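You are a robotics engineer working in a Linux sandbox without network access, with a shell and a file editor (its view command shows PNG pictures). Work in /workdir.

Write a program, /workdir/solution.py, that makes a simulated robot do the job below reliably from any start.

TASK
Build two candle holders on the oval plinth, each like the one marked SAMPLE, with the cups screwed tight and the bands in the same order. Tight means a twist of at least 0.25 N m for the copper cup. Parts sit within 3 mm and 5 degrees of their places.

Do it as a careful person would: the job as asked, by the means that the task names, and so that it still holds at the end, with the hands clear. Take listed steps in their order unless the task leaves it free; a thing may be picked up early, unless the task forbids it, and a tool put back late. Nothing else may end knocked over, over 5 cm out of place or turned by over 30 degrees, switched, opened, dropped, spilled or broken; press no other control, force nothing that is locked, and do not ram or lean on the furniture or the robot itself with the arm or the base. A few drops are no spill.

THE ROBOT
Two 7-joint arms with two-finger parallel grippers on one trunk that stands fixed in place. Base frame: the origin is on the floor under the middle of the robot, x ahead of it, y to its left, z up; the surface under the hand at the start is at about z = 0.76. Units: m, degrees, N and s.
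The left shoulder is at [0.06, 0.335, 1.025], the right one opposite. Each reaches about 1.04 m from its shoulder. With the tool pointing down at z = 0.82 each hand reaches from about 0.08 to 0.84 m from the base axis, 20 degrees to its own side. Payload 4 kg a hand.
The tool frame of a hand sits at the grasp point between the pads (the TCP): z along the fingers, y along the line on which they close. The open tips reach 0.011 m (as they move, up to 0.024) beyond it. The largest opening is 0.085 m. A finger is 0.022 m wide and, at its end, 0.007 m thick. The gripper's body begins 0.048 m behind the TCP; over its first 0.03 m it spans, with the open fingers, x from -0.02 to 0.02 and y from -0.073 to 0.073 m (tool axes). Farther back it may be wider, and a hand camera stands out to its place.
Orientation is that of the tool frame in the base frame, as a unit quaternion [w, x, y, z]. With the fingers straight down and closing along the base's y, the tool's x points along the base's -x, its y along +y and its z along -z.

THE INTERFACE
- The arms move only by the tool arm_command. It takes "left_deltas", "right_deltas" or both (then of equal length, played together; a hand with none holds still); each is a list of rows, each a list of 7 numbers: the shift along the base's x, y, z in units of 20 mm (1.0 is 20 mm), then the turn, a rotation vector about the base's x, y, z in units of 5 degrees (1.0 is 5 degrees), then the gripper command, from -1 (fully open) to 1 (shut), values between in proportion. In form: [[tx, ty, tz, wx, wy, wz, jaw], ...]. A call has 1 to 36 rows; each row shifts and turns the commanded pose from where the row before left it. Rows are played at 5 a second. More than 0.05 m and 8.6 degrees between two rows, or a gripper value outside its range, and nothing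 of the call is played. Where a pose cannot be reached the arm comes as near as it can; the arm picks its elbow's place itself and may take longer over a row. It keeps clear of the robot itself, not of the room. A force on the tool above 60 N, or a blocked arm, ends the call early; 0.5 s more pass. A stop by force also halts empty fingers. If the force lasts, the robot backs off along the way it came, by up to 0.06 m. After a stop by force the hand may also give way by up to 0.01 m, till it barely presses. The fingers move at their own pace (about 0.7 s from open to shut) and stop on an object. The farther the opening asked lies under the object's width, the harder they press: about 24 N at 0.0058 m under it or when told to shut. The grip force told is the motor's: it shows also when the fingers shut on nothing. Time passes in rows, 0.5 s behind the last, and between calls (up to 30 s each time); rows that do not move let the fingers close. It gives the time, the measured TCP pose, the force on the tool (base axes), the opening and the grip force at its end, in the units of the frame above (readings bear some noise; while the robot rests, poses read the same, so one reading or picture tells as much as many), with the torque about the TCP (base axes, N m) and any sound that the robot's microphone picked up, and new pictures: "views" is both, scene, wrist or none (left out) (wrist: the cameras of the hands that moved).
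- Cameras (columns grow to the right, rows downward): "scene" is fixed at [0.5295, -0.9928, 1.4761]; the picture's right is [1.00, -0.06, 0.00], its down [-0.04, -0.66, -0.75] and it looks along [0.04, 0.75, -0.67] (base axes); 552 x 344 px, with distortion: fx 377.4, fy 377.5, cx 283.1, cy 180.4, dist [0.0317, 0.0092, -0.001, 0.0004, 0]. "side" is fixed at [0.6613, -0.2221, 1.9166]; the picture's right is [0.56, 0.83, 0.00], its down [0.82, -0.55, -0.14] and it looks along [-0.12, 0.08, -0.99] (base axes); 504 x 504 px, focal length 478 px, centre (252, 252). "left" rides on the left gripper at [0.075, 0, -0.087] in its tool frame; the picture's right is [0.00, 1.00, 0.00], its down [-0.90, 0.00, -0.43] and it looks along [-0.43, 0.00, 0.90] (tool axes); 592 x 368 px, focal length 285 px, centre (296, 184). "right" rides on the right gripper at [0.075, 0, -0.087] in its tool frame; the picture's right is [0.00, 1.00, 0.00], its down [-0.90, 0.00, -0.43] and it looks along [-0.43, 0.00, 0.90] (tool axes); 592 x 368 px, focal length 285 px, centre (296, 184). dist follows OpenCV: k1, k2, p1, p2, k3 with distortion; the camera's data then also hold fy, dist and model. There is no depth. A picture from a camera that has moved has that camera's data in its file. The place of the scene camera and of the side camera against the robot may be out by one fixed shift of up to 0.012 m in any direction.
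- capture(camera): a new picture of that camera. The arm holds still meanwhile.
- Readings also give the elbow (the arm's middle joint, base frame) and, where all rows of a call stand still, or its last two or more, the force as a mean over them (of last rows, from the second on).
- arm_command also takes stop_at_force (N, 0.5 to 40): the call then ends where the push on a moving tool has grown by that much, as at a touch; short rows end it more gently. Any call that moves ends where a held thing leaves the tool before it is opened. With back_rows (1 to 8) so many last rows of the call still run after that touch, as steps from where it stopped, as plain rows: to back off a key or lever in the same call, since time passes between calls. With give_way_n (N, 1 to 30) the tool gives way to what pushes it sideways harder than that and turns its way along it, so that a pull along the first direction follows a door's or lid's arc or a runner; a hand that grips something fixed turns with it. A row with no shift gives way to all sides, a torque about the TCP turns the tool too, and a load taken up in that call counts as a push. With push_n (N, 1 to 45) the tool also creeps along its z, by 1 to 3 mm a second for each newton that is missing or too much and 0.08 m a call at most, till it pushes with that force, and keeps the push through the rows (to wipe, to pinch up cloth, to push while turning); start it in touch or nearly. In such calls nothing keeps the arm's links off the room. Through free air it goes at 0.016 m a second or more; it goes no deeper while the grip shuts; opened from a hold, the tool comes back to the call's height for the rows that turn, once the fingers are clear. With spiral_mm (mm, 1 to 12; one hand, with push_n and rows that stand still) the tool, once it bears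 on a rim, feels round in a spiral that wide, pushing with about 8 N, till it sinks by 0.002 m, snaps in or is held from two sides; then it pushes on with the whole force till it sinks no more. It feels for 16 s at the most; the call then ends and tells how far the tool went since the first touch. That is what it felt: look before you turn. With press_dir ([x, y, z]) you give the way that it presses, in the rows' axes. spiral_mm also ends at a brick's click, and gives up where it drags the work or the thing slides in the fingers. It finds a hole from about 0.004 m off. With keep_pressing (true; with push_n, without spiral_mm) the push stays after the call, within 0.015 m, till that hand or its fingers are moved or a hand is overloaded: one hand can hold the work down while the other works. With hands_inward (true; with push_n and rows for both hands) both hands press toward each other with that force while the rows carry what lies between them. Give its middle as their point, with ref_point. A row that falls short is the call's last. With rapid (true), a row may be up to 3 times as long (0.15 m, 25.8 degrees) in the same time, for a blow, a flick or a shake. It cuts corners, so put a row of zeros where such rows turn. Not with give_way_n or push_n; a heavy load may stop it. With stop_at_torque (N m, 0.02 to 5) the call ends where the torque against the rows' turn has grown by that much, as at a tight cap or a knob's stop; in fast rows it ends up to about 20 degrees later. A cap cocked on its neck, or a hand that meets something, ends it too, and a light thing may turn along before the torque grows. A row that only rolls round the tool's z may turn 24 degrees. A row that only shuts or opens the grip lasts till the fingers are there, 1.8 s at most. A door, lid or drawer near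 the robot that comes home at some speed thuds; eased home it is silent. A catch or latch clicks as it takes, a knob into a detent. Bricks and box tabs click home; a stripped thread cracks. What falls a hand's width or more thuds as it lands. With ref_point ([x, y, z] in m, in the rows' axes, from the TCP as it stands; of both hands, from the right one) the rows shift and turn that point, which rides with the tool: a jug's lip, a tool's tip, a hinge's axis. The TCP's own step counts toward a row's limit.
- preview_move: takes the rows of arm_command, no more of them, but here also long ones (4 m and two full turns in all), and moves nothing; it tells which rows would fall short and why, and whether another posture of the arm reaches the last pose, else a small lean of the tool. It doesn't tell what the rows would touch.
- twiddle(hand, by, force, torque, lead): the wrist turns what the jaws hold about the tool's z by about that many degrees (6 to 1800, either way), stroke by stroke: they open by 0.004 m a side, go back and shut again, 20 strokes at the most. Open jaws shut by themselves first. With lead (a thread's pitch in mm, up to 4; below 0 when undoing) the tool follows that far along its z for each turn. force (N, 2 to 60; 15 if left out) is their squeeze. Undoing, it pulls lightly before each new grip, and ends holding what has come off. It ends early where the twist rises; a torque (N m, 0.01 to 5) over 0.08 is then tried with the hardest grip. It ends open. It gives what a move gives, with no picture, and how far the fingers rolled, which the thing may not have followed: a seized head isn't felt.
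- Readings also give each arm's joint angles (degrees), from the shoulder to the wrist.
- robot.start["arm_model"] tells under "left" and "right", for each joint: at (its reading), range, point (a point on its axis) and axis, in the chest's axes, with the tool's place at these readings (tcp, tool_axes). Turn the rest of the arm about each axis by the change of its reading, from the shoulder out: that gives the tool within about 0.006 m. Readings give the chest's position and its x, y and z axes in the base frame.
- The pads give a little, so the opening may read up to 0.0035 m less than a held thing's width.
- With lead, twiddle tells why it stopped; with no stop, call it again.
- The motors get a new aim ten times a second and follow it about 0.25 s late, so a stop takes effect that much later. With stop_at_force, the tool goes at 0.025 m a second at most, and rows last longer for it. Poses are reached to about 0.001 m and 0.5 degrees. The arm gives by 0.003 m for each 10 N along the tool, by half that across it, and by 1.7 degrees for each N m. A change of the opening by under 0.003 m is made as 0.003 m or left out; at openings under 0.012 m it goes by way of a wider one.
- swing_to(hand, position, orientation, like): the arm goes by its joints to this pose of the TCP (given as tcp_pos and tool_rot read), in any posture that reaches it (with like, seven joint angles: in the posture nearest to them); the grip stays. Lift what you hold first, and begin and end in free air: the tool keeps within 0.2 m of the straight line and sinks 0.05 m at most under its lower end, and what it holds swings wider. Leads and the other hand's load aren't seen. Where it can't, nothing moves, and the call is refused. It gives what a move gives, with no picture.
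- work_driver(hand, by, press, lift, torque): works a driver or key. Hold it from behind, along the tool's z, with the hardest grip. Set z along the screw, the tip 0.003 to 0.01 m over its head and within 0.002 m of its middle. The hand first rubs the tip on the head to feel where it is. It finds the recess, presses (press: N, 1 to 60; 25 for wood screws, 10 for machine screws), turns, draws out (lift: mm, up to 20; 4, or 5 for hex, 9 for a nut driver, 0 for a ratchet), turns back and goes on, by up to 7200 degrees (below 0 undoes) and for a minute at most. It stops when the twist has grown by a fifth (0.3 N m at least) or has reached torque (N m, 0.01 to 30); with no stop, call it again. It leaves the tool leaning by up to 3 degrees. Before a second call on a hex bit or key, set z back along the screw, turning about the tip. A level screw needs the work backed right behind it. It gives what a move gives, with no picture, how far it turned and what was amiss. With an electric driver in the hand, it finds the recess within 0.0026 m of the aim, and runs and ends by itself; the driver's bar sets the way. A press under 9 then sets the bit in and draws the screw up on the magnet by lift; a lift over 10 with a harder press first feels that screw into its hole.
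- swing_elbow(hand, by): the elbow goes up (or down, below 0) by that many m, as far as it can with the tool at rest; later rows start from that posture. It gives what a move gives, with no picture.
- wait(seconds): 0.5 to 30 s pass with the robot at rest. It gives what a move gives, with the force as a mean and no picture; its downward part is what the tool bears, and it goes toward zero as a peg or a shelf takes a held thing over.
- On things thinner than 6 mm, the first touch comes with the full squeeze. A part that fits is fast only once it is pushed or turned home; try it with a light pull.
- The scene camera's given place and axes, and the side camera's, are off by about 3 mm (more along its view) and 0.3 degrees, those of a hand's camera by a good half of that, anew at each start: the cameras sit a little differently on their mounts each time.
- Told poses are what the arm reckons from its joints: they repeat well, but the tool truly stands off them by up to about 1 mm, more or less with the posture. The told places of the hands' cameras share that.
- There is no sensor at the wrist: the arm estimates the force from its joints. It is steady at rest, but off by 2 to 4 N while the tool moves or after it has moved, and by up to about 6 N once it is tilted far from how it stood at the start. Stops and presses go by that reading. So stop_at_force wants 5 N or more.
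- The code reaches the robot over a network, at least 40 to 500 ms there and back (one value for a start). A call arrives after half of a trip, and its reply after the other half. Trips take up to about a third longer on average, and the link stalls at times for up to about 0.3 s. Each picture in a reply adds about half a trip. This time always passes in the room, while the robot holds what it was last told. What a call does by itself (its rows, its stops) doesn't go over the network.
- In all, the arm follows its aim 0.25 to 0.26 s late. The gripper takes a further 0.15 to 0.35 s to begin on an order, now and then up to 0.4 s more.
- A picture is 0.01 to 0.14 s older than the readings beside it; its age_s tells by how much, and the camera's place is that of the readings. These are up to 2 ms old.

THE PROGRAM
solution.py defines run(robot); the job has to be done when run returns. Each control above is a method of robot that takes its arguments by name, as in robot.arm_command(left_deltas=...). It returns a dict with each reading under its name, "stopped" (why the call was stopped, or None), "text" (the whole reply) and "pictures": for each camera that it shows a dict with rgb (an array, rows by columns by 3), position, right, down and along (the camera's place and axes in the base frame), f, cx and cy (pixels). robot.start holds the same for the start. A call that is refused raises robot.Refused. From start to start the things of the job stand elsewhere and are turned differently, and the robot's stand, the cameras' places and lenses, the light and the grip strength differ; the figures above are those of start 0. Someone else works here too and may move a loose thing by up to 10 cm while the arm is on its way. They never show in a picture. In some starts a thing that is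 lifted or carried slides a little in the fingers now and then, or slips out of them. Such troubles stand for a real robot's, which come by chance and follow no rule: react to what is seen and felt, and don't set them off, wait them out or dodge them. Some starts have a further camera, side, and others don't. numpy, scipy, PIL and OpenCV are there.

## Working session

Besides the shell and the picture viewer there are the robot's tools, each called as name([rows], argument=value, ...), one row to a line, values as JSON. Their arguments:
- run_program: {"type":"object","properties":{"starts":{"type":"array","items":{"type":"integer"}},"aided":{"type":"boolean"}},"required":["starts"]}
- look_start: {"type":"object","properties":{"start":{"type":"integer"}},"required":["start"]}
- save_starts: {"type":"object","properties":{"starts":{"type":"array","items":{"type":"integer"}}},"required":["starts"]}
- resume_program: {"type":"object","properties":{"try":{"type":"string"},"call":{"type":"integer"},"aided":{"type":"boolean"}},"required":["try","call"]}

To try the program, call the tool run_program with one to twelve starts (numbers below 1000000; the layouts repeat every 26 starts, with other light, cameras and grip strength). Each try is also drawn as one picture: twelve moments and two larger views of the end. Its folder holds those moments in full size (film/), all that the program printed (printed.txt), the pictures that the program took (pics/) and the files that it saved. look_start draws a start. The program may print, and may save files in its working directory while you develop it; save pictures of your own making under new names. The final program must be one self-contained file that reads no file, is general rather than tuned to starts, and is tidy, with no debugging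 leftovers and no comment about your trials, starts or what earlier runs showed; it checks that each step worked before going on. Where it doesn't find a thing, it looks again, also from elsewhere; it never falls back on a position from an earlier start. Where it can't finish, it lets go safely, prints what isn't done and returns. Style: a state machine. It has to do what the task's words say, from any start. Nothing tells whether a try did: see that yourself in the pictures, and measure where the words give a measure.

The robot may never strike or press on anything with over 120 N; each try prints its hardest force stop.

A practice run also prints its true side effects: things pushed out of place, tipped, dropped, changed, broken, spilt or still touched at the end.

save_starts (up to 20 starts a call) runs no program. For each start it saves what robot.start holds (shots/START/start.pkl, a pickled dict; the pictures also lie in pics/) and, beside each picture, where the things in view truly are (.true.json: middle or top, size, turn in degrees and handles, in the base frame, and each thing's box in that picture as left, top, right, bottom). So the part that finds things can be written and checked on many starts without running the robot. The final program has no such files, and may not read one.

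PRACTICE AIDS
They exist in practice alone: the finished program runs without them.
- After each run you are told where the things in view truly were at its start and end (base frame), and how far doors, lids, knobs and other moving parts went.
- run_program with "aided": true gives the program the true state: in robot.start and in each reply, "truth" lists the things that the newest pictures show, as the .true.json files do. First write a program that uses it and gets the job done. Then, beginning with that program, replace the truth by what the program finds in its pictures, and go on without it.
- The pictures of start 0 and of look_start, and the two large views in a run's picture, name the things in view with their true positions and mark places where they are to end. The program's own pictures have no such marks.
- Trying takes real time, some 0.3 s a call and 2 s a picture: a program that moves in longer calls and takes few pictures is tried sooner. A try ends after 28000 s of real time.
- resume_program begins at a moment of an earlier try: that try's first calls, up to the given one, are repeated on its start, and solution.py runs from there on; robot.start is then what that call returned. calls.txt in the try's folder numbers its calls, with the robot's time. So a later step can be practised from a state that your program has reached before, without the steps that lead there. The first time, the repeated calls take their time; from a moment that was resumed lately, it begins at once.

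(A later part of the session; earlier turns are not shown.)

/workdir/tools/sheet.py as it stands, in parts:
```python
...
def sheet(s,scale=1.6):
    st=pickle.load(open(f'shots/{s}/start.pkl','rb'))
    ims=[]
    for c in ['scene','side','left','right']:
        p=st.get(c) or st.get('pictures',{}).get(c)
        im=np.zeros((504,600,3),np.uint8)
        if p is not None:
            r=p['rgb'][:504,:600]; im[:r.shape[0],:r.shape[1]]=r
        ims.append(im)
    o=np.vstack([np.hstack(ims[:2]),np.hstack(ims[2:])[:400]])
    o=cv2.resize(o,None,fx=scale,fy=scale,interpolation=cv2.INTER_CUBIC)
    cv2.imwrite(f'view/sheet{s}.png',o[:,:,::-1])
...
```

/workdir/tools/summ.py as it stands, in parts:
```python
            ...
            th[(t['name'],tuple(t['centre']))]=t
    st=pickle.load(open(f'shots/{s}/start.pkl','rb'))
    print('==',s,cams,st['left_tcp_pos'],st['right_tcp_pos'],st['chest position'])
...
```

View /workdir/view/sheet0.png

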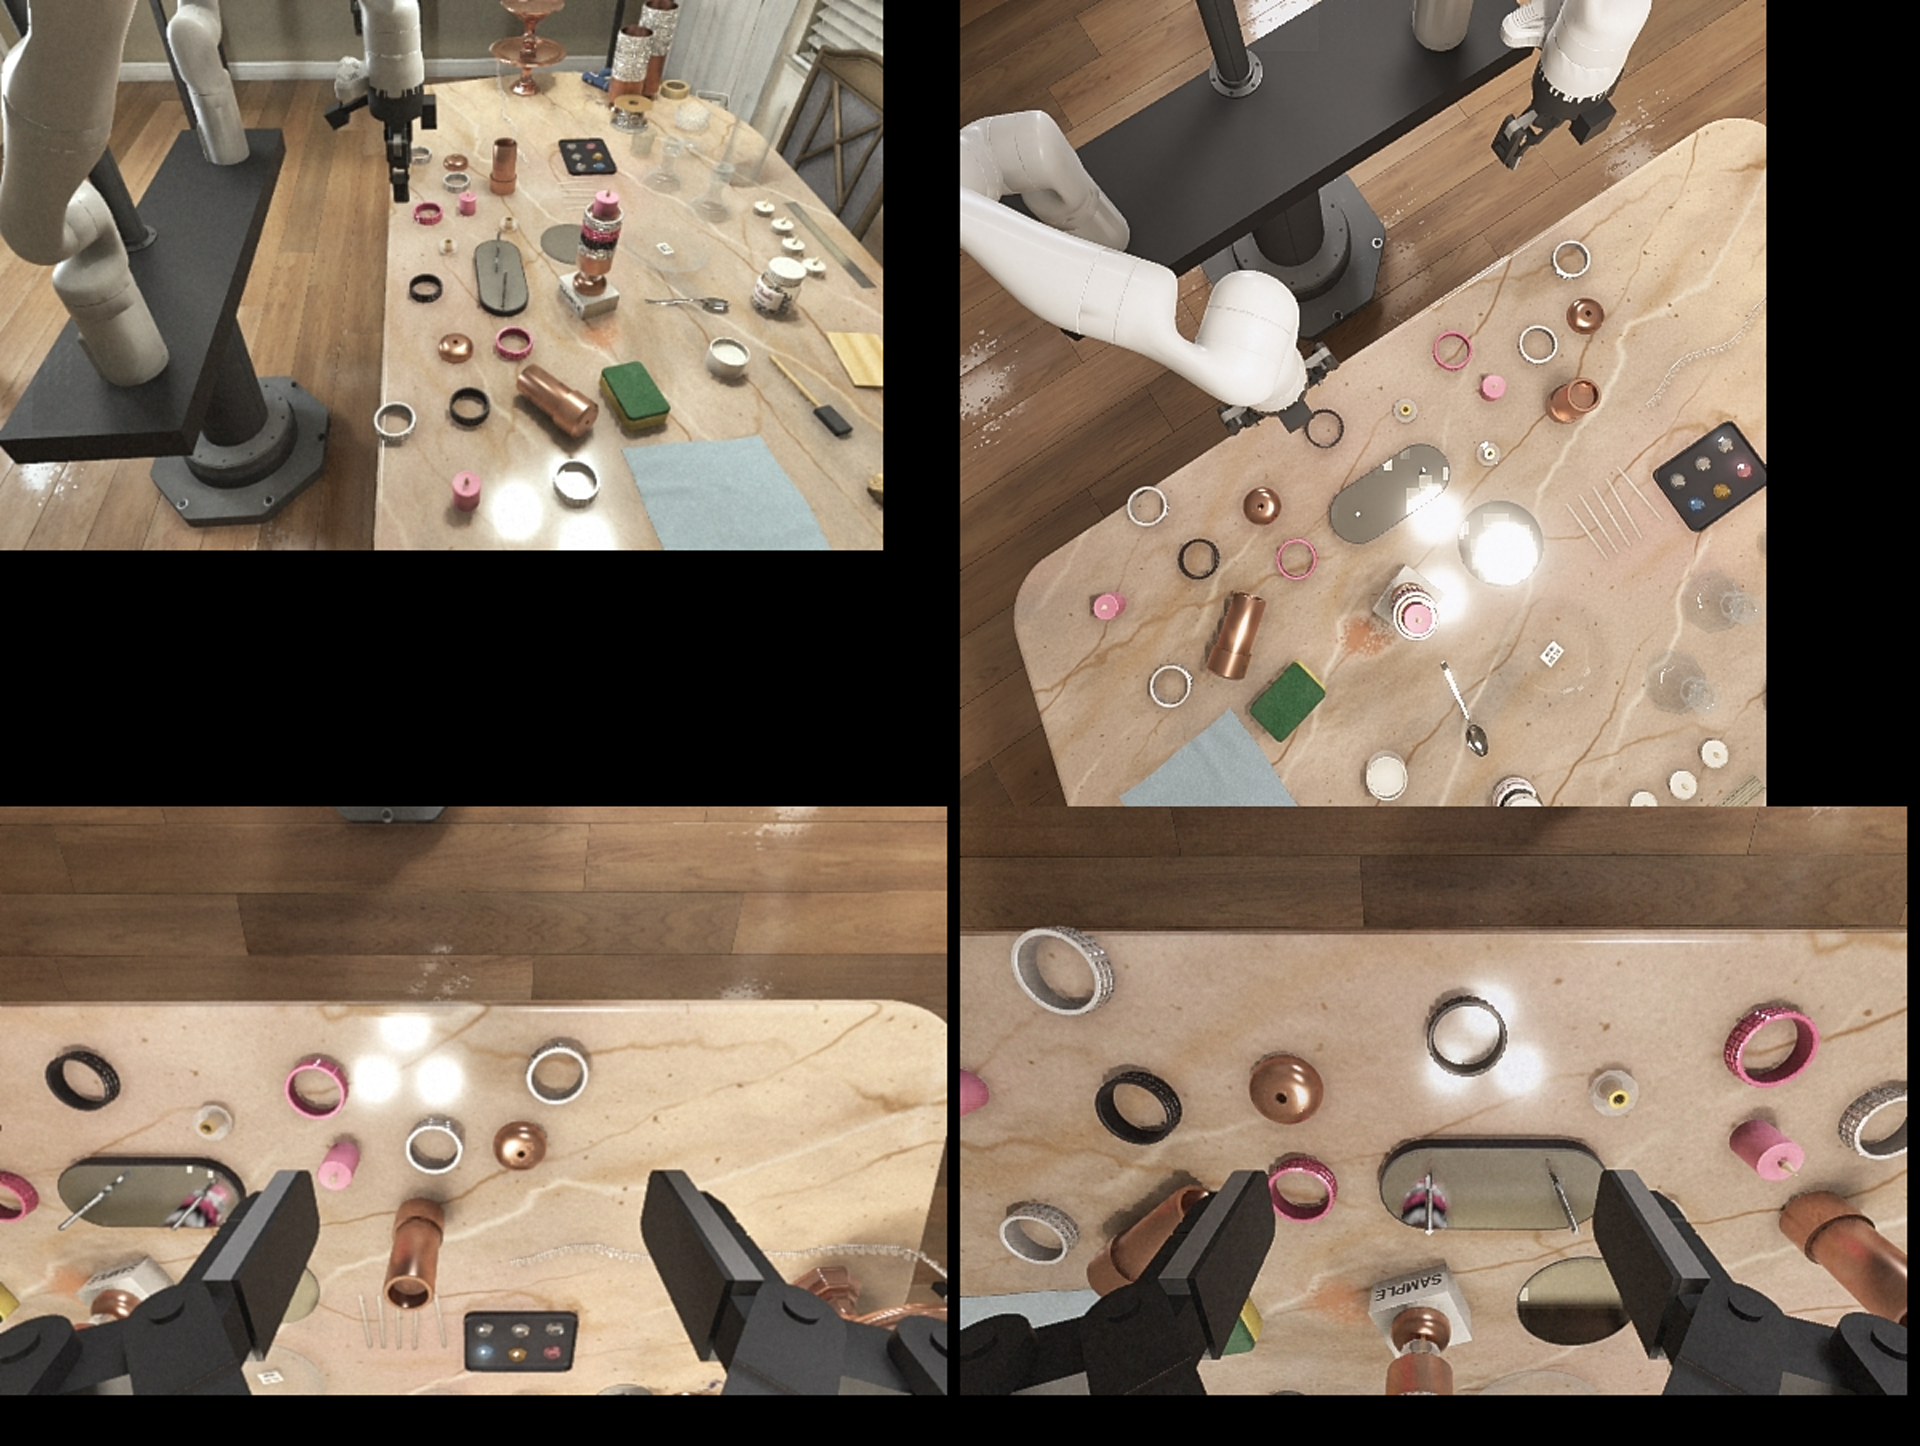

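```bash
cd /workdir; cat > tools/mont.py <<'E'
import pickle,numpy as np,cv2,sys
ims=[]
for s in range(int(sys.argv[1]),int(sys.argv[2])):
    st=pickle.load(open(f'shots/{s}/start.pkl','rb'))
    p=st.get(sys.argv[3]) or st['pictures'][sys.argv[3]]
    im=np.zeros((400,620,3),np.uint8)
    r=p['rgb']; 
    k=min(620/r.shape[1],400/r.shape[0]); r=cv2.resize(r,None,fx=k,fy=k,interpolation=cv2.INTER_CUBIC)
    r=r[:400,:620]
    im[:r.shape[0],:r.shape[1]]=r
    cv2.putText(im,f"{s} {p['rgb'].shape[:2]} f={p['f']}",(5,20),0,0.6,(255,255,0),2)
    ims.append(im)
while len(ims)%3: ims.append(ims[0]*0)
o=np.vstack([np.hstack(ims[i:i+3]) for i in range(0,len(ims),3)])
cv2.imwrite('view/m.png',o[:,:,::-1])
E
python3 tools/mont.py 1 10 scene; python3 - <<'E'
import pickle,numpy as np
np.set_printoptions(precision=3,suppress=True)
for s in range(26):
    st=pickle.load(open(f'/workdir/shots/{s}/start.pkl','rb'))
    P=st.get('pictures') or st
    print(s,[(c,P[c]['rgb'].shape[:2],P[c]['f'],P[c]['position']) for c in ('scene','side')], P['left']['rgb'].shape[:2],P['left']['f'],P['right']['f'], 'dist' in P['left'])
print(st.keys())
E
```

```text
0 [('scene', (344, 552), 377.4, array([ 0.529, -0.993,  1.476])), ('side', (504, 504), 477.5, array([ 0.661, -0.222,  1.917]))] (368, 592) 284.8 284.8 False
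1 [('scene', (344, 552), 472.4, array([-0.091,  0.304,  1.543])), ('side', (504, 504), 444.1, array([ 0.596, -0.098,  1.881]))] (368, 592) 284.8 284.8 False
2 [('scene', (344, 552), 378.2, array([ 0.47 , -0.697,  1.725])), ('side', (504, 504), 522.2, array([0.678, 0.075, 1.872]))] (368, 592) 284.8 284.8 False
3 [('scene', (344, 552), 448.7, array([ 1.308, -0.093,  1.45 ])), ('side', (504, 504), 692.4, array([0.118, 0.176, 2.126]))] (368, 592) 284.8 284.8 False
4 [('scene', (344, 552), 472.4, array([-0.033,  1.357,  1.857])), ('side', (504, 504), 373.7, array([0.417, 0.186, 1.848]))] (368, 592) 284.8 284.8 False
5 [('scene', (344, 552), 386.7, array([0.867, 0.388, 1.732])), ('side', (504, 504), 603.7, array([ 0.14 , -0.405,  2.151]))] (368, 592) 284.8 284.8 False
6 [('scene', (344, 552), 443.2, array([ 0.046, -0.725,  1.411])), ('side', (504, 504), 662.5, array([0.165, 0.027, 2.185]))] (368, 592) 284.8 284.8 False
7 [('scene', (344, 552), 438.5, array([1.124, 0.331, 1.583])), ('side', (504, 504), 506.4, array([ 0.158, -0.08 ,  1.862]))] (368, 592) 284.8 284.8 False
8 [('scene', (344, 552), 311.9, array([ 0.535, -0.662,  1.594])), ('side', (504, 504), 472.6, array([ 0.734, -0.042,  1.859]))] (368, 592) 284.8 284.8 False
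9 [('scene', (344, 552), 457.7, array([-0.005,  0.356,  1.585])), ('side', (504, 504), 422.8, array([0.776, 0.14 , 1.814]))] (368, 592) 284.8 284.8 False
10 [('scene', (344, 552), 376.5, array([ 0.429, -0.845,  1.487])), ('side', (504, 504), 481.7, array([0.616, 0.149, 1.859]))] (368, 592) 284.8 284.8 False
11 [('scene', (344, 552), 408.9, array([ 0.392, -0.471,  1.737])), ('side', (504, 504), 656.4, array([ 0.119, -0.1  ,  2.174]))] (368, 592) 284.8 284.8 False
12 [('scene', (344, 552), 472.4, array([ 0.631, -1.064,  1.617])), ('side', (504, 504), 538.9, array([0.718, 0.216, 1.834]))] (368, 592) 284.8 284.8 False
13 [('scene', (344, 552), 472.4, array([ 1.143, -0.117,  1.605])), ('side', (504, 504), 514.6, array([0.089, 0.143, 1.825]))] (368, 592) 284.8 284.8 False
14 [('scene', (344, 552), 344.8, array([0.791, 0.533, 1.599])), ('side', (504, 504), 439.6, array([ 0.123, -0.024,  1.835]))] (368, 592) 284.8 284.8 False
15 [('scene', (344, 552), 408.1, array([ 0.487, -0.83 ,  1.554])), ('side', (504, 504), 557.6, array([ 0.794, -0.243,  1.855]))] (368, 592) 284.8 284.8 False
16 [('scene', (344, 552), 344.5, array([ 0.558, -0.905,  1.377])), ('side', (504, 504), 441.9, array([0.679, 0.005, 1.833]))] (368, 592) 284.8 284.8 False
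17 [('scene', (344, 552), 334.7, array([ 0.767, -0.685,  1.685])), ('side', (504, 504), 563.9, array([0.217, 0.04 , 1.838]))] (368, 592) 284.8 284.8 False
18 [('scene', (344, 552), 324.2, array([ 0.907, -0.64 ,  1.553])), ('side', (504, 504), 607.3, array([0.34 , 0.26 , 1.838]))] (368, 592) 284.8 284.8 False
19 [('scene', (344, 552), 383.9, array([ 0.45 , -0.572,  1.727])), ('side', (504, 504), 496.4, array([0.674, 0.087, 1.897]))] (368, 592) 284.8 284.8 False
20 [('scene', (344, 552), 461.1, array([ 1.192, -0.107,  1.678])), ('side', (504, 504), 692.4, array([ 0.01 , -0.981,  2.248]))] (368, 592) 284.8 284.8 False
21 [('scene', (344, 552), 472.4, array([0.558, 1.056, 1.686])), ('side', (504, 504), 498.9, array([ 0.719, -0.314,  1.847]))] (368, 592) 284.8 284.8 False
22 [('scene', (344, 552), 374.4, array([ 0.503, -0.687,  1.631])), ('side', (504, 504), 507.0, array([ 0.893, -0.193,  1.821]))] (368, 592) 284.8 284.8 False
23 [('scene', (344, 552), 467.5, array([-0.044,  0.345,  1.485])), ('side', (504, 504), 538.4, array([ 0.789, -0.143,  1.826]))] (368, 592) 284.8 284.8 False
24 [('scene', (344, 552), 401.8, array([ 1.054, -0.387,  1.638])), ('side', (504, 504), 453.5, array([ 0.316, -0.072,  1.872]))] (368, 592) 284.8 284.8 False
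25 [('scene', (344, 552), 472.4, array([ 1.006, -0.222,  1.717])), ('side', (504, 504), 489.7, array([ 0.172, -0.121,  1.843]))] (368, 592) 284.8 284.8 False
dict_keys(['stopped', 'text', 'time', 'left_tcp_pos', 'left_tool_rot', 'left_force', 'left_torque', 'left_finger_gap', 'left_gripper_force', 'left_joint angles', 'left_elbow', 'right_tcp_pos', 'right_tool_rot', 'right_force', 'right_torque', 'right_finger_gap', 'right_gripper_force', 'right_joint angles', 'right_elbow', 'chest position', 'chest axes', 'pictures', 'arm_model'])
```

View /workdir/view/m.png

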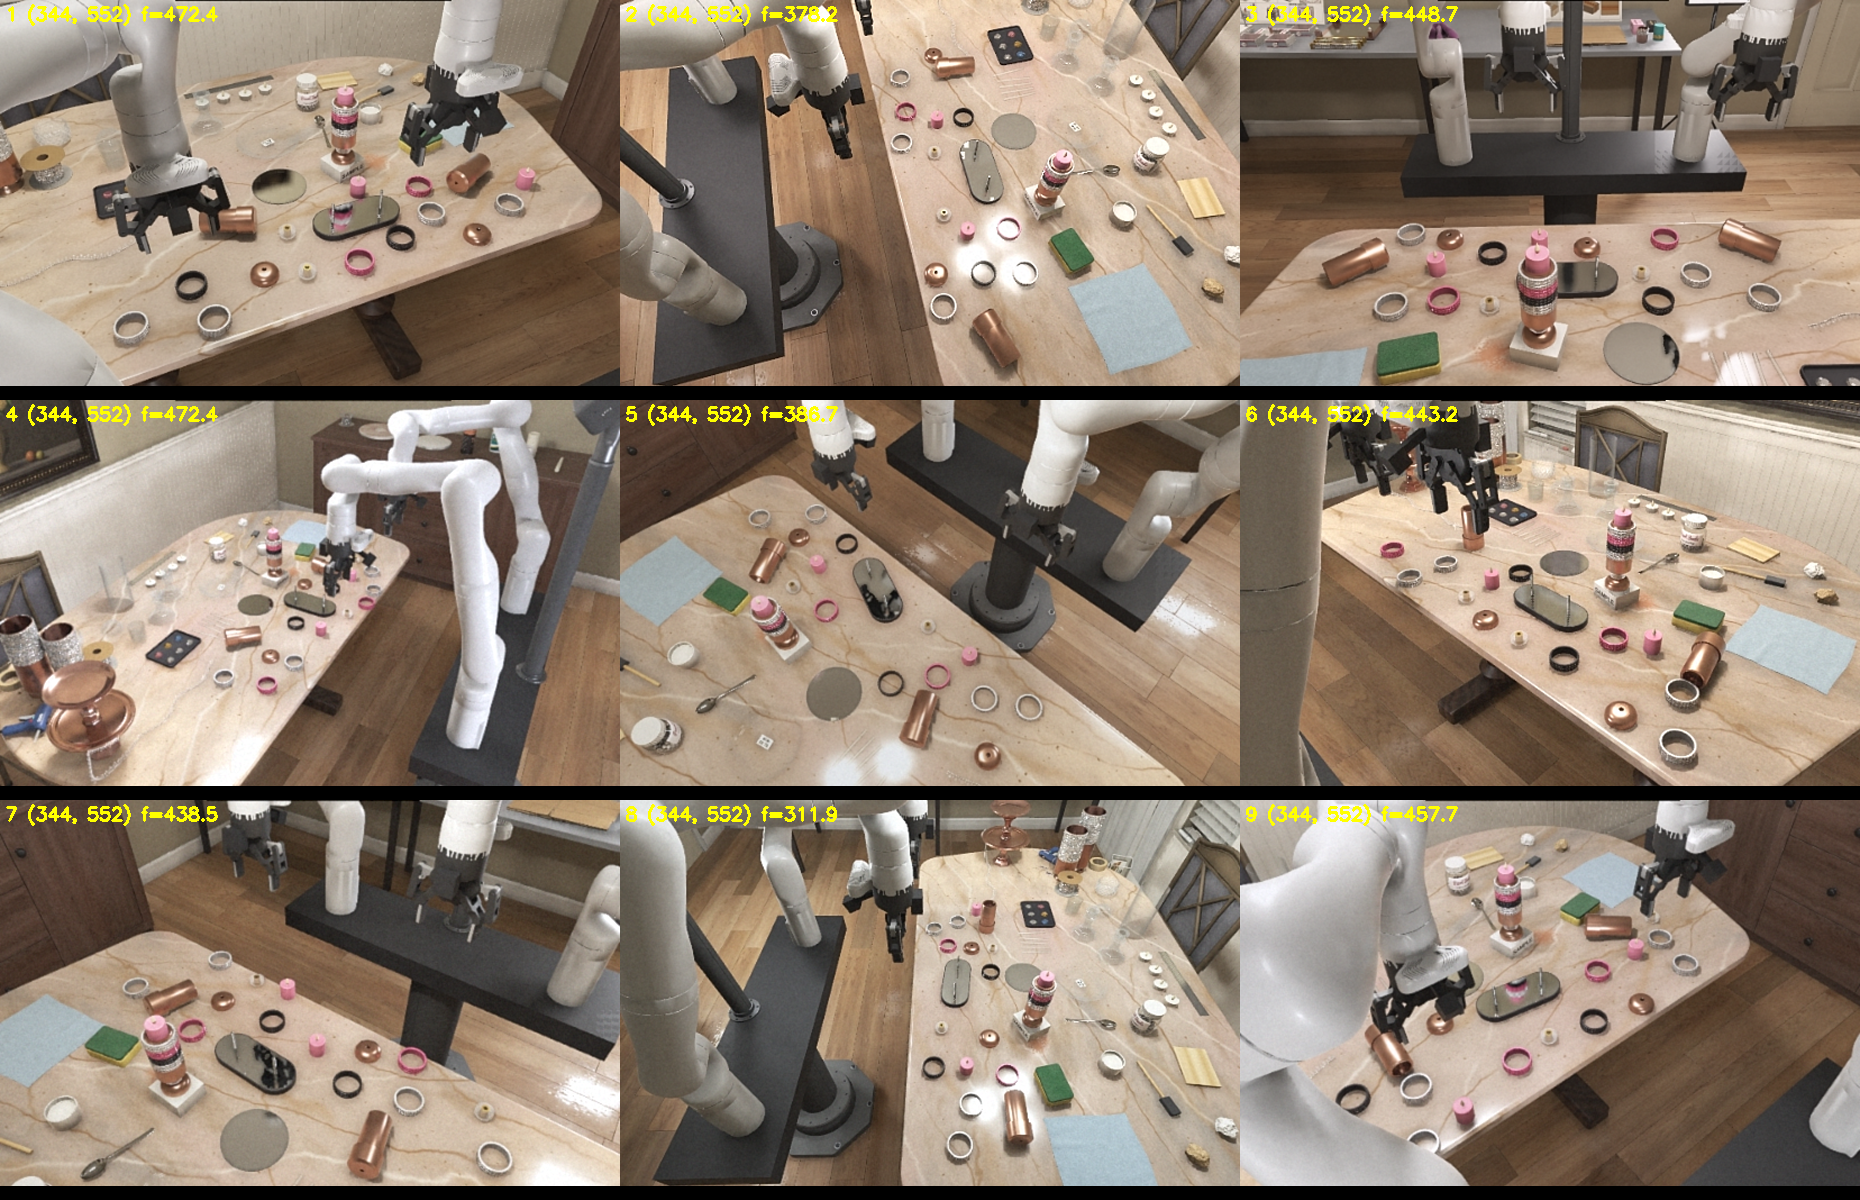

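look_start(start=1)

```text
time: 0.0
left_tcp_pos: [0.467, 0.2777, 1.0212]
left_tool_rot: [0.0, 0.0, 1.0, 0.0]
left_force: [0.0, 0.0, 0.0]
left_torque: [0.0, 0.0, 0.0]
left_finger_gap: 0.085
left_gripper_force: 0.0
left_joint angles: [-36.8, 30.0, -68.7, 91.5, 28.5, 78.2, 144.7]
left_elbow: [0.2192, 0.461, 1.3919]
right_tcp_pos: [0.4414, -0.1305, 1.0683]
right_tool_rot: [0.0, 0.001, 1.0, 0.0]
right_force: [0.0, 0.0, 0.0]
right_torque: [0.0, 0.0, 0.0]
right_finger_gap: 0.085
right_gripper_force: 0.0
right_joint angles: [-0.3, 21.2, -40.8, 81.6, 13.8, 82.2, 139.5]
right_elbow: [0.208, -0.3379, 1.4191]
chest position: [-0.0001, 0.0, 1.0249]
chest axes: [[1.0, 0.0, 0.0], [0.0, 1.0, 0.0], [0.0, 0.0, 1.0]]
pictures: runs/003_start1/pics/000_scene.png, runs/003_start1/pics/000_right.png, runs/003_start1/pics/000_left.png, runs/003_start1/pics/000_side.png
```

```bash
cd /workdir; python3 tools/mont.py 10 26 scene; python3 -c "
import cv2
i=cv2.imread('view/m.png'); print(i.shape); cv2.imwrite('view/m.png',cv2.resize(i,None,fx=0.8,fy=0.8,interpolation=cv2.INTER_AREA))
i=cv2.imread('runs/003_start1/pics/000_right.png'); j=cv2.imread('runs/003_start1/pics/000_left.png'); import numpy as np; cv2.imwrite('view/a.png',np.hstack([i,j]))
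"; grep -E "==|cup|plinth" view/summ.txt | cut -c1-110 | grep -v == ; cut -d'[' -f1 view/summ.txt | sort | uniq -c | sort -rn | head -12; awk '{print $(NF-2)}' view/summ.txt | sort | uniq -c | sort -rn | head
```

```text
(2400, 1860, 3)
    copper cup [0.695, 0.118, 0.816] [0.057, 0.057, 0.113] -68.0 0 [0.76, 0.873] 
    oval plinth [0.658, -0.176, 0.794] [0.198, 0.086, 0.067] 90.0 0 [0.76, 0.827] 
    copper cup [0.718, 0.164, 0.787] [0.057, 0.057, 0.113] 67.0 93 [0.756, 0.819] 
    oval plinth [0.64, -0.095, 0.794] [0.198, 0.086, 0.067] -90.0 0 [0.76, 0.827] 
    copper cup [0.756, 0.224, 0.787] [0.057, 0.057, 0.113] -4.0 93 [0.756, 0.819] 
    oval plinth [0.731, -0.137, 0.794] [0.198, 0.086, 0.067] -91.0 0 [0.76, 0.827] 
    copper cup [0.505, 0.337, 0.787] [0.057, 0.057, 0.113] 53.0 93 [0.756, 0.819] 
    oval plinth [0.59, -0.045, 0.794] [0.198, 0.086, 0.067] -90.0 0 [0.76, 0.827] 
    copper cup [0.786, 0.306, 0.787] [0.057, 0.057, 0.113] -134.0 93 [0.756, 0.819] 
    oval plinth [0.691, 0.033, 0.794] [0.198, 0.086, 0.067] -179.0 0 [0.76, 0.827] 
    copper cup [0.726, 0.209, 0.787] [0.057, 0.057, 0.113] -156.0 93 [0.756, 0.819] 
    oval plinth [0.553, -0.099, 0.794] [0.198, 0.086, 0.067] 68.0 0 [0.76, 0.827] 
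    copper cup [0.755, 0.255, 0.816] [0.057, 0.057, 0.113] -86.0 0 [0.76, 0.873] 
    oval plinth [0.69, -0.095, 0.794] [0.198, 0.086, 0.067] -90.0 0 [0.76, 0.827] 
    copper cup [0.707, 0.157, 0.787] [0.057, 0.057, 0.113] -166.0 93 [0.756, 0.819] 
    oval plinth [0.677, -0.141, 0.794] [0.198, 0.086, 0.067] -91.0 0 [0.76, 0.827] 
    copper cup [0.706, 0.356, 0.816] [0.057, 0.057, 0.113] -84.0 0 [0.76, 0.873] 
    oval plinth [0.59, 0.093, 0.794] [0.198, 0.086, 0.067] 83.0 0 [0.76, 0.827] 
    copper cup [0.695, 0.234, 0.787] [0.057, 0.057, 0.113] 177.0 93 [0.756, 0.819] 
    oval plinth [0.671, -0.059, 0.794] [0.198, 0.086, 0.067] -98.0 0 [0.76, 0.827] 
    copper cup [0.727, 0.196, 0.787] [0.057, 0.057, 0.113] 1.0 93 [0.756, 0.819] 
    oval plinth [0.701, -0.13, 0.794] [0.198, 0.086, 0.067] -79.0 0 [0.76, 0.827] 
    copper cup [0.72, 0.478, 0.787] [0.057, 0.057, 0.113] 6.0 93 [0.756, 0.819] 
    oval plinth [0.626, -0.013, 0.794] [0.198, 0.086, 0.067] -1.0 0 [0.76, 0.827] 
    copper cup [0.714, 0.357, 0.787] [0.057, 0.057, 0.113] 9.0 93 [0.756, 0.819] 
    oval plinth [0.661, -0.045, 0.794] [0.198, 0.086, 0.067] 81.0 0 [0.76, 0.827] 
    copper cup [0.511, 0.092, 0.787] [0.057, 0.057, 0.113] 83.0 93 [0.756, 0.819] 
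    oval plinth [0.614, -0.059, 0.794] [0.198, 0.086, 0.067] -87.0 0 [0.76, 0.827] 
    copper cup [0.596, 0.226, 0.787] [0.057, 0.057, 0.113] -75.0 93 [0.756, 0.819] 
    oval plinth [0.598, -0.06, 0.794] [0.198, 0.086, 0.067] -92.0 0 [0.76, 0.827] 
    copper cup [0.662, 0.194, 0.787] [0.057, 0.057, 0.113] 67.0 93 [0.756, 0.819] 
    oval plinth [0.717, -0.144, 0.794] [0.198, 0.086, 0.067] -94.0 0 [0.76, 0.827] 
    copper cup [0.769, 0.228, 0.787] [0.057, 0.057, 0.113] 8.0 93 [0.756, 0.819] 
    oval plinth [0.682, -0.15, 0.794] [0.198, 0.086, 0.067] -88.0 0 [0.76, 0.827] 
    copper cup [0.703, 0.193, 0.787] [0.057, 0.057, 0.113] 176.0 93 [0.756, 0.819] 
    oval plinth [0.72, -0.143, 0.794] [0.198, 0.086, 0.067] -90.0 0 [0.76, 0.827] 
    copper cup [0.724, 0.135, 0.787] [0.057, 0.057, 0.113] 79.0 93 [0.756, 0.819] 
    oval plinth [0.699, -0.062, 0.794] [0.198, 0.086, 0.067] -94.0 0 [0.76, 0.827] 
    copper cup [0.582, 0.362, 0.787] [0.057, 0.057, 0.113] 81.0 93 [0.756, 0.819] 
    oval plinth [0.729, -0.03, 0.794] [0.198, 0.086, 0.067] -94.0 0 [0.76, 0.827] 
    copper cup [0.698, 0.302, 0.787] [0.057, 0.057, 0.113] -9.0 93 [0.756, 0.819] 
    oval plinth [0.64, -0.045, 0.794] [0.198, 0.086, 0.067] -90.0 0 [0.76, 0.827] 
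    copper cup [0.55, 0.248, 0.787] [0.057, 0.057, 0.113] -175.0 93 [0.756, 0.819] 
    oval plinth [0.61, -0.115, 0.794] [0.198, 0.086, 0.067] -92.0 0 [0.76, 0.827] 
    copper cup [0.757, 0.232, 0.787] [0.057, 0.057, 0.113] 119.0 93 [0.756, 0.819] 
    oval plinth [0.69, -0.095, 0.794] [0.198, 0.086, 0.067] -90.0 0 [0.76, 0.827] 
    copper cup [0.621, 0.317, 0.787] [0.057, 0.057, 0.113] -89.0 93 [0.756, 0.819] 
    oval plinth [0.665, -0.045, 0.794] [0.198, 0.086, 0.067] -95.0 0 [0.76, 0.827] 
    copper cup [0.529, -0.011, 0.787] [0.057, 0.057, 0.113] -177.0 93 [0.756, 0.819] 
    oval plinth [0.64, -0.045, 0.794] [0.198, 0.086, 0.067] -90.0 0 [0.76, 0.827] 
    copper cup [0.644, -0.008, 0.787] [0.057, 0.057, 0.113] 149.0 93 [0.756, 0.819] 
    oval plinth [0.571, -0.187, 0.794] [0.198, 0.086, 0.067] -89.0 0 [0.76, 0.827] 
    104     silver rhinestone band 
     52     pink rhinestone band 
     52     pink flameless candle 
     52     domed foot 
     52     crystal bead 
     52     black rhinestone band 
     26     oval plinth 
     26     copper cup 
      1 == 9 
      1 == 8 
      1 == 7 
      1 == 6 
    393 0
     23 93
     10 [0.0001,
      9 [0.0,
      4 [-0.0001,
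      2 [0.0002,
      1 [-0.0,
```

View /workdir/view/m.png

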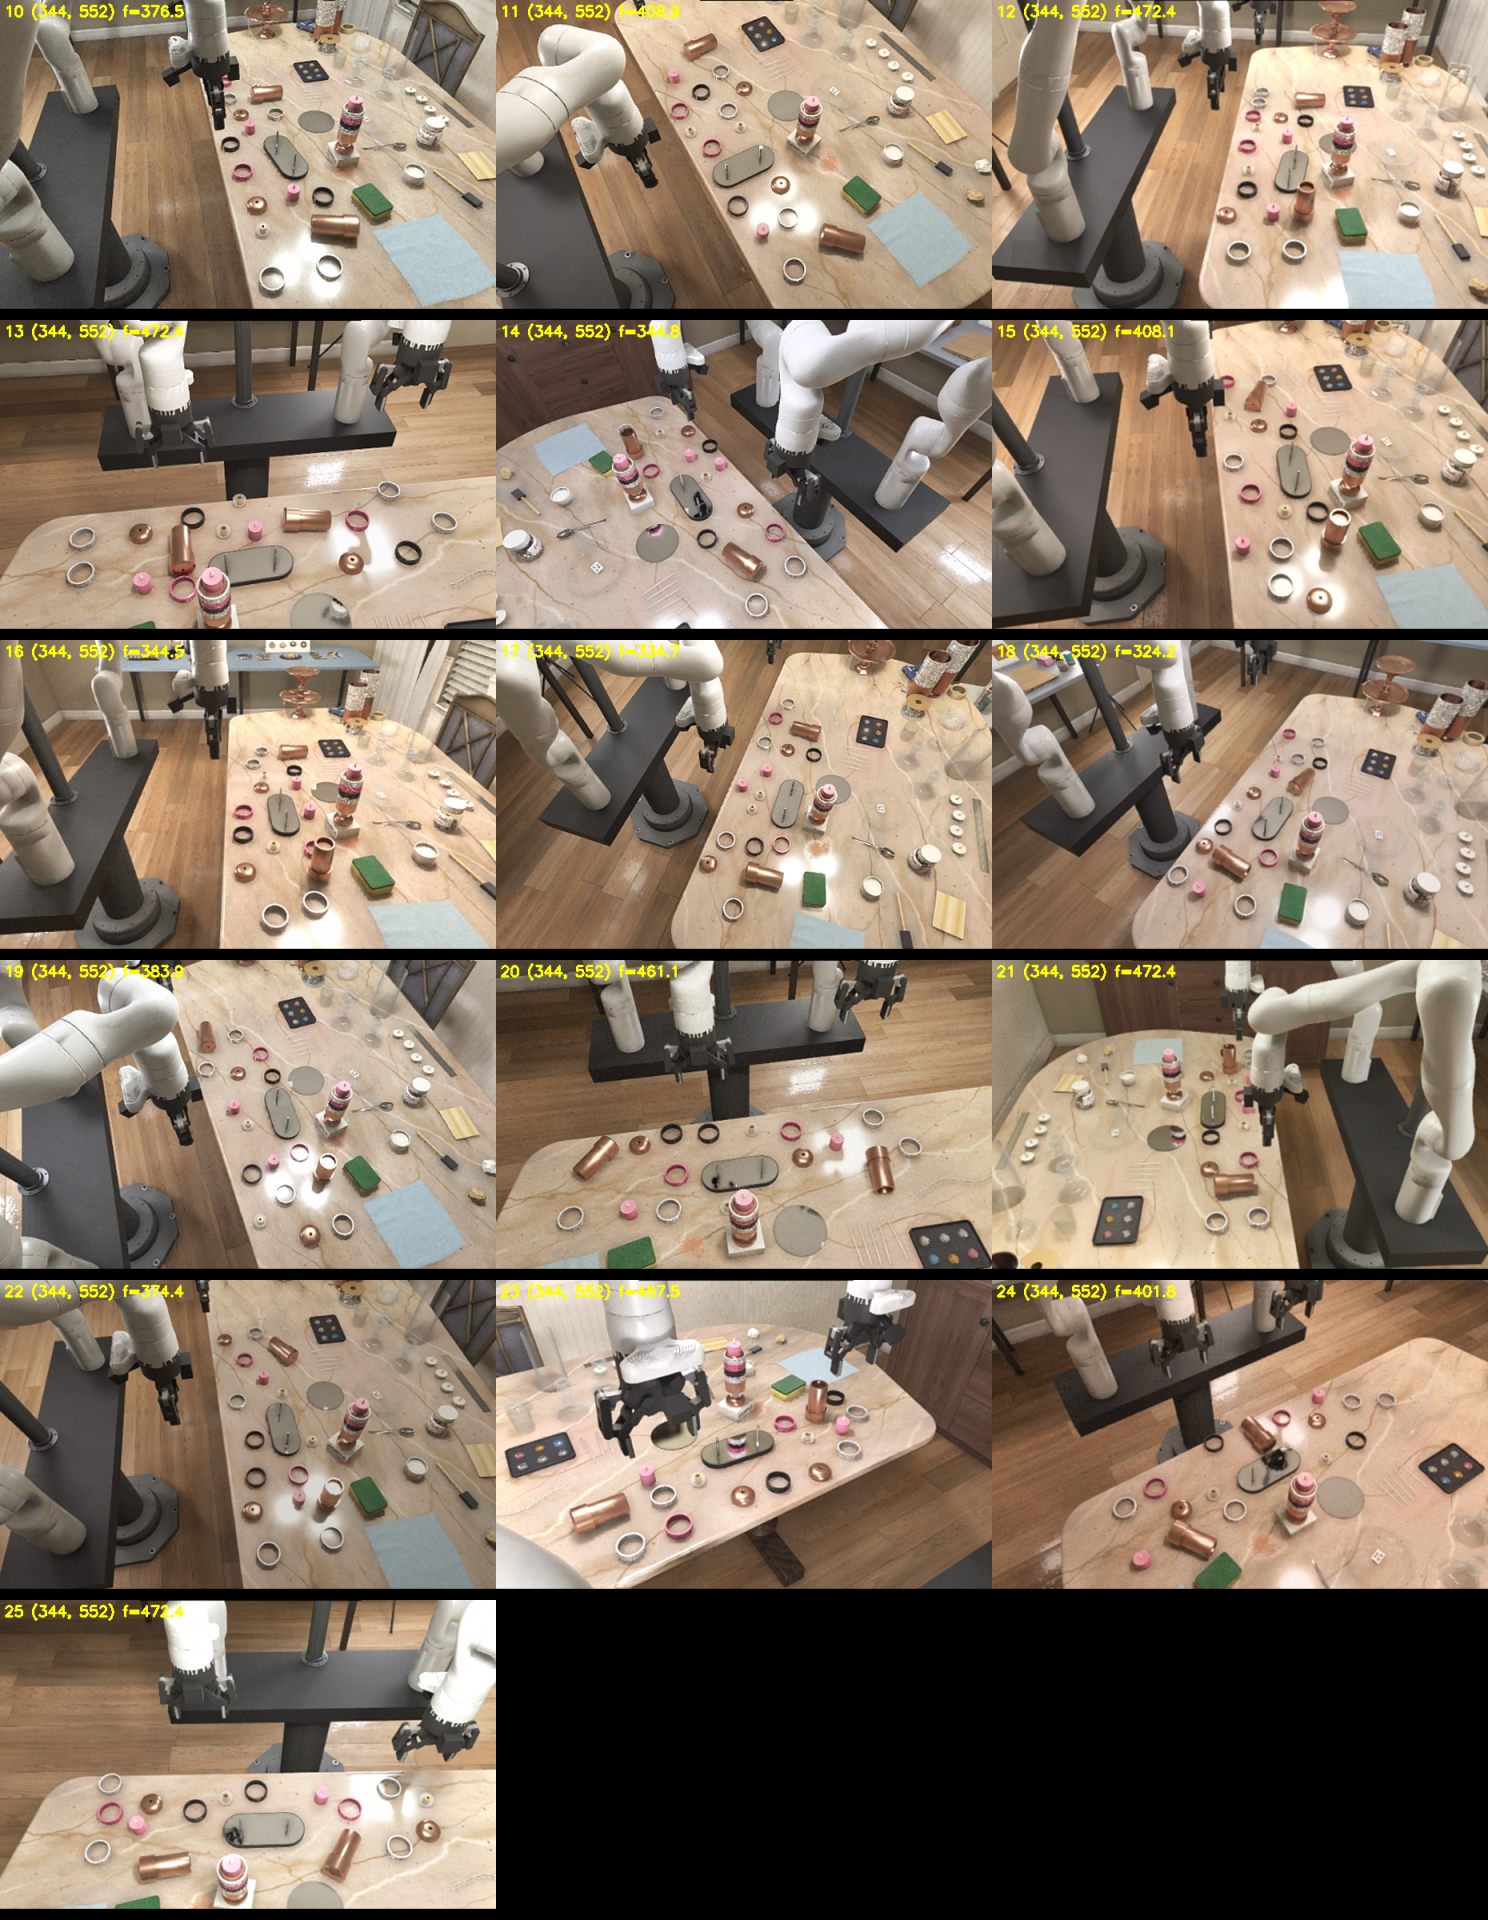

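View /workdir/view/a.png

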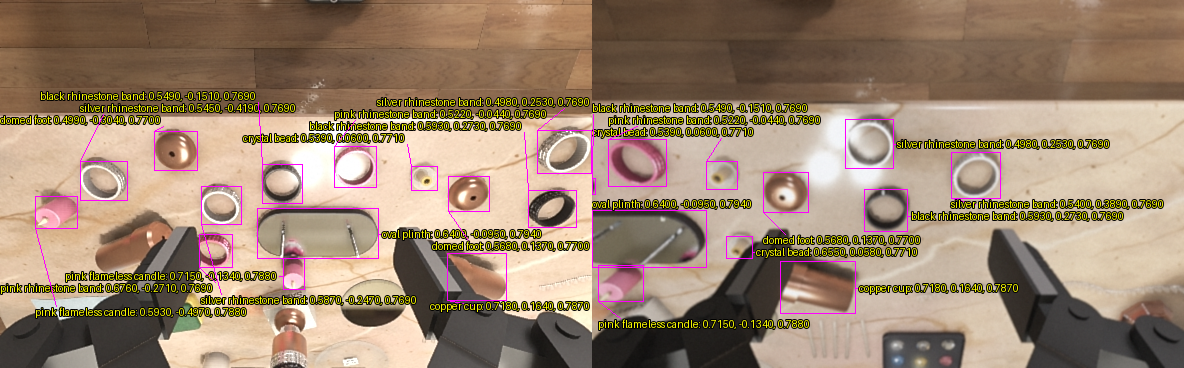

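```bash
cd /workdir; cat > tools/explib.py <<'E'
import numpy as np, cv2, time, pickle
from scipy.spatial.transform import Rotation as Rot
np.set_printoptions(precision=4,suppress=True,linewidth=200)
DOWN=np.diag([-1.,1,-1])
def Rz(d): return Rot.from_euler('z',d,degrees=True).as_matrix()
def Ry(d): return Rot.from_euler('y',d,degrees=True).as_matrix()
def Rx(d): return Rot.from_euler('x',d,degrees=True).as_matrix()
def ori(yaw=0,pitch=0): return Rz(yaw)@Ry(-pitch)@DOWN
CAM=np.array([0.075,0,-0.087]); ALONG=np.array([-0.43,0,0.903])
class X:
    def __init__(s,robot):
        s.r=robot; s.last=robot.start; s.jaw={'left':-1,'right':-1}; s.log=[]
    def pose(s,h):
        q=s.last[h+'_tool_rot']; return np.array(s.last[h+'_tcp_pos']),Rot.from_quat([q[1],q[2],q[3],q[0]]).as_matrix()
    def rows(s,h,p,R=None,jaw=None,step=0.04,ang=8.0):
        p0,R0=s.pose(h)
        if R is None: R=R0
        if jaw is not None: s.jaw[h]=jaw
        d=np.array(p)-p0; w=Rot.from_matrix(R@R0.T).as_rotvec(degrees=True)
        n=int(max(1,np.ceil(np.linalg.norm(d)/step),np.ceil(np.linalg.norm(w)/ang)))
        return [list(d/n/0.02)+list(w/n/5)+[s.jaw[h]]]*n
    def go(s,h,p,R=None,jaw=None,step=0.04,ang=8.0,quiet=False,**k):
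        rows=s.rows(h,p,R,jaw,step,ang)
        for i in range(0,len(rows),36):
            s.last=s.r.arm_command(**{h+'_deltas':rows[i:i+36]},**k)
            if s.last['stopped']: break
        if not quiet: s.show(h,'go',np.array(p))
        return s.last
    def show(s,h,tag,p=None):
        L=s.last
        print(tag,h,'t=%.1f'%L['time'],'pos',np.array(L[h+'_tcp_pos']),'err',None if p is None else np.array(L[h+'_tcp_pos'])-p,'F',L[h+'_force'],'T',L[h+'_torque'],'gap',L[h+'_finger_gap'],L[h+'_gripper_force'],'q',L[h+'_joint angles'],L['stopped'] or '', L.get('sound') or '')
    def grip(s,h,gap):
        s.jaw[h]=float(np.clip(1-2*gap/0.085,-1,1))
        s.last=s.r.arm_command(**{h+'_deltas':[[0]*6+[s.jaw[h]]]}); s.show(h,'grip')
    def cap(s,c,tag=''):
        r=s.r.capture(camera=c); s.log.append((tag,c,r)); pickle.dump(s.log,open('log.pkl','wb')); return r
    def lookat(s,h,pt,dist,yaw=0,pitch=0,tag=''):
        R=ori(yaw,pitch); p=np.array(pt)-R@ALONG*dist-R@CAM
        s.go(h,p,R); return s.cap(h,tag)
E
cat > exp1.py <<'E'
def run(robot):
    x=X(robot)
    print(robot.start['truth'])
    h='right'
    x.go(h,[0.55,-0.25,1.06],ori())
    r=x.lookat(h,[0.83,-0.25,0.88],0.32,0,35,'sample')
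    print(r['text']); print(r.keys()); print(r['truth'])
    r=x.lookat(h,[0.83,-0.25,0.86],0.22,0,45,'sample')
    print(r['truth'])
    r=x.lookat(h,[0.658,-0.176,0.80],0.2,0,20,'plinth')
    r=x.lookat(h,[0.658,-0.23,0.80],0.17,0,0,'plinth')
    r=x.lookat(h,[0.568,-0.087,0.77],0.15,0,0,'bead')
    r=x.lookat(h,[0.568,-0.087,0.77],0.18,0,25,'bead')
    r=x.lookat(h,[0.567,-0.345,0.77],0.15,0,0,'foot')
    r=x.lookat(h,[0.70,-0.465,0.79],0.22,0,0,'cup')
    print(r['truth'])
    r=x.lookat(h,[0.70,-0.465,0.79],0.22,-40,20,'cup')
    h='left'
    r=x.lookat(h,[0.695,0.118,0.87],0.16,0,-20,'cuptop')
    r=x.lookat(h,[0.695,0.118,0.82],0.22,0,35,'cupside')
    r=x.lookat(h,[0.614,0.039,0.79],0.19,0,25,'candle')
E
cat tools/explib.py exp1.py > solution.py
```

```text
(no output)
```

run_program(starts=[0], aided=true)

```text
start 0: the program ran to its end; ended at 29 s after 25 calls; force stops 0; side effects: none; picture: runs/004_start0/film.png
truly, at the start (base frame, m): oval plinth middle [0.658, -0.176, 0.794], turned 90.0 degrees; domed foot middle [0.6, 0.228, 0.77], turned -3.0 degrees; crystal bead middle [0.692, -0.021, 0.771], turned -7.0 degrees; silver rhinestone band middle [0.515, 0.26, 0.769], turned 67.0 degrees; black rhinestone band middle [0.522, -0.204, 0.769], turned 113.0 degrees; pink rhinestone band middle [0.531, 0.025, 0.769], turned 43.0 degrees; silver rhinestone band middle [0.596, 0.138, 0.769], turned -122.0 degrees; pink flameless candle middle [0.614, 0.039, 0.788], turned -99.0 degrees; domed foot middle [0.567, -0.345, 0.77], turned -148.0 degrees; crystal bead middle [0.568, -0.087, 0.771], turned -71.0 degrees; silver rhinestone band middle [0.71, -0.591, 0.769], turned -47.0 degrees; black rhinestone band middle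 [0.581, -0.463, 0.769], turned 122.0 degrees; pink rhinestone band middle [0.661, -0.343, 0.769], turned -109.0 degrees; silver rhinestone band middle [0.474, -0.485, 0.769], turned -144.0 degrees; pink flameless candle middle [0.567, -0.603, 0.788], turned -50.0 degrees; copper cup middle [0.695, 0.118, 0.816], turned -68.0 degrees
truly, at the end (base frame, m): oval plinth middle [0.658, -0.176, 0.794], turned 90.0 degrees; domed foot middle [0.6, 0.228, 0.77], turned -3.0 degrees; crystal bead middle [0.692, -0.021, 0.771], turned -7.0 degrees; silver rhinestone band middle [0.515, 0.26, 0.769], turned 67.0 degrees; black rhinestone band middle [0.522, -0.204, 0.769], turned 113.0 degrees; pink rhinestone band middle [0.531, 0.025, 0.769], turned 43.0 degrees; silver rhinestone band middle [0.596, 0.138, 0.769], turned -122.0 degrees; pink flameless candle middle [0.614, 0.039, 0.788], turned -99.0 degrees; domed foot middle [0.567, -0.345, 0.77], turned -148.0 degrees; crystal bead middle [0.568, -0.087, 0.771], turned -71.0 degrees; silver rhinestone band middle [0.71, -0.591, 0.769], turned -47.0 degrees; black rhinestone band middle [0.581, -0.463, 0.769], turned 122.0 degrees; pink rhinestone band middle [0.661, -0.343, 0.769], turned -109.0 degrees; silver rhinestone band middle [0.474, -0.485, 0.769], turned -144.0 degrees; pink flameless candle middle [0.567, -0.603, 0.788], turned -50.0 degrees; copper cup middle [0.695, 0.118, 0.816], turned -68.0 degrees
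inestone band', 'centre': [0.522, -0.204, 0.769], 'size': [0.059, 0.059, 0.018], 'yaw': 113.0, 'tilt': 0, 'foot_top_z': [0.76, 0.778]}, {'name': 'pink rhinestone band', 'centre': [0.531, 0.025, 0.769], 'size': [0.059, 0.059, 0.018], 'yaw': 43.0, 'tilt': 0, 'foot_top_z': [0.76, 0.778]}, {'name': 'silver rhinestone band', 'centre': [0.596, 0.138, 0.769], 'size': [0.059, 0.059, 0.018], 'yaw': -122.0, 'tilt': 0, 'foot_top_z': [0.76, 0.778]}, {'name': 'pink flameless candle', 'centre': [0.614, 0.039, 0.788], 'size': [0.035, 0.034, 0.056], 'yaw': -99.0, 'tilt': 0, 'foot_top_z': [0.76, 0.816]}, {'name': 'domed foot', 'centre': [0.567, -0.345, 0.77], 'size': [0.057, 0.057, 0.02], 'yaw': -148.0, 'tilt': 0, 'foot_top_z': [0.76, 0.78]}, {'name': 'crystal bead', 'centre': [0.568, -0.087, 0.771], 'size': [0.036, 0.034, 0.022], 'yaw': -71.0, 'tilt': 0, 'foot_top_z': [0.76, 0.782]}, {'name': 'silver rhinestone band', 'centre': [0.71, -0.591, 0.769], 'size': [0.059, 0.059, 0.018], 'yaw': -47.0, 'tilt': 0, 'foot_top_z': [0.76, 0.778]}, {'name': 'black rhinestone band', 'centre': [0.581, -0.463, 0.769], 'size': [0.059, 0.059, 0.018], 'yaw': 122.0, 'tilt': 0, 'foot_top_z': [0.76, 0.778]}, {'name': 'pink rhinestone band', 'centre': [0.661, -0.343, 0.769], 'size': [0.059, 0.059, 0.018], 'yaw': -109.0, 'tilt': 0, 'foot_top_z': [0.76, 0.778]}, {'name': 'silver rhinestone band', 'centre': [0.474, -0.485, 0.769], 'size': [0.059, 0.059, 0.018], 'yaw': -144.0, 'tilt': 0, 'foot_top_z': [0.76, 0.778]}, {'name': 'pink flameless candle', 'centre': [0.567, -0.603, 0.788], 'size': [0.035, 0.034, 0.056], 'yaw': -50.0, 'tilt': 0, 'foot_top_z': [0.76, 0.816]}, {'name': 'copper cup', 'centre': [0.695, 0.118, 0.816], 'size': [0.057, 0.057, 0.113], 'yaw': -68.0, 'tilt': 0, 'foot_top_z': [0.76, 0.873]}]
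go right t=20.7 pos [ 0.6564 -0.4292  0.8885] err [-0.0002 -0.0006  0.0003] F [0.1, -1.1, 0.9] T [0.22, 0.18, 0.03] gap 0.085 0.2 q [-22.4, 42.3, -32.6, 85.9, 46.9, 50.0, 110.8]  
go left t=23.8 pos [0.6448 0.1344 0.965 ] err [-0.0757  0.0164  0.0431] F [1.4, -2.2, 0.7] T [0.17, -0.02, -0.06] gap 0.085 0.0 q [15.8, 66.8, -6.5, 9.9, 1.2, 117.5, 161.5]  
go left t=26.8 pos [0.6142 0.1182 0.8996] err [-0.0007  0.0002 -0.0006] F [2.5, -2.1, 0.6] T [0.36, 0.33, 0.12] gap 0.085 0.1 q [38.2, 31.5, 12.9, 106.1, 38.3, 15.2, 116.3]  
go left t=28.4 pos [0.5722 0.039  0.8635] err [ 0.      0.     -0.0003] F [1.0, -1.8, 0.2] T [0.34, -0.01, -0.03] gap 0.085 0.0 q [38.1, 36.8, 1.3, 97.1, 30.5, 29.0, 117.9]
```

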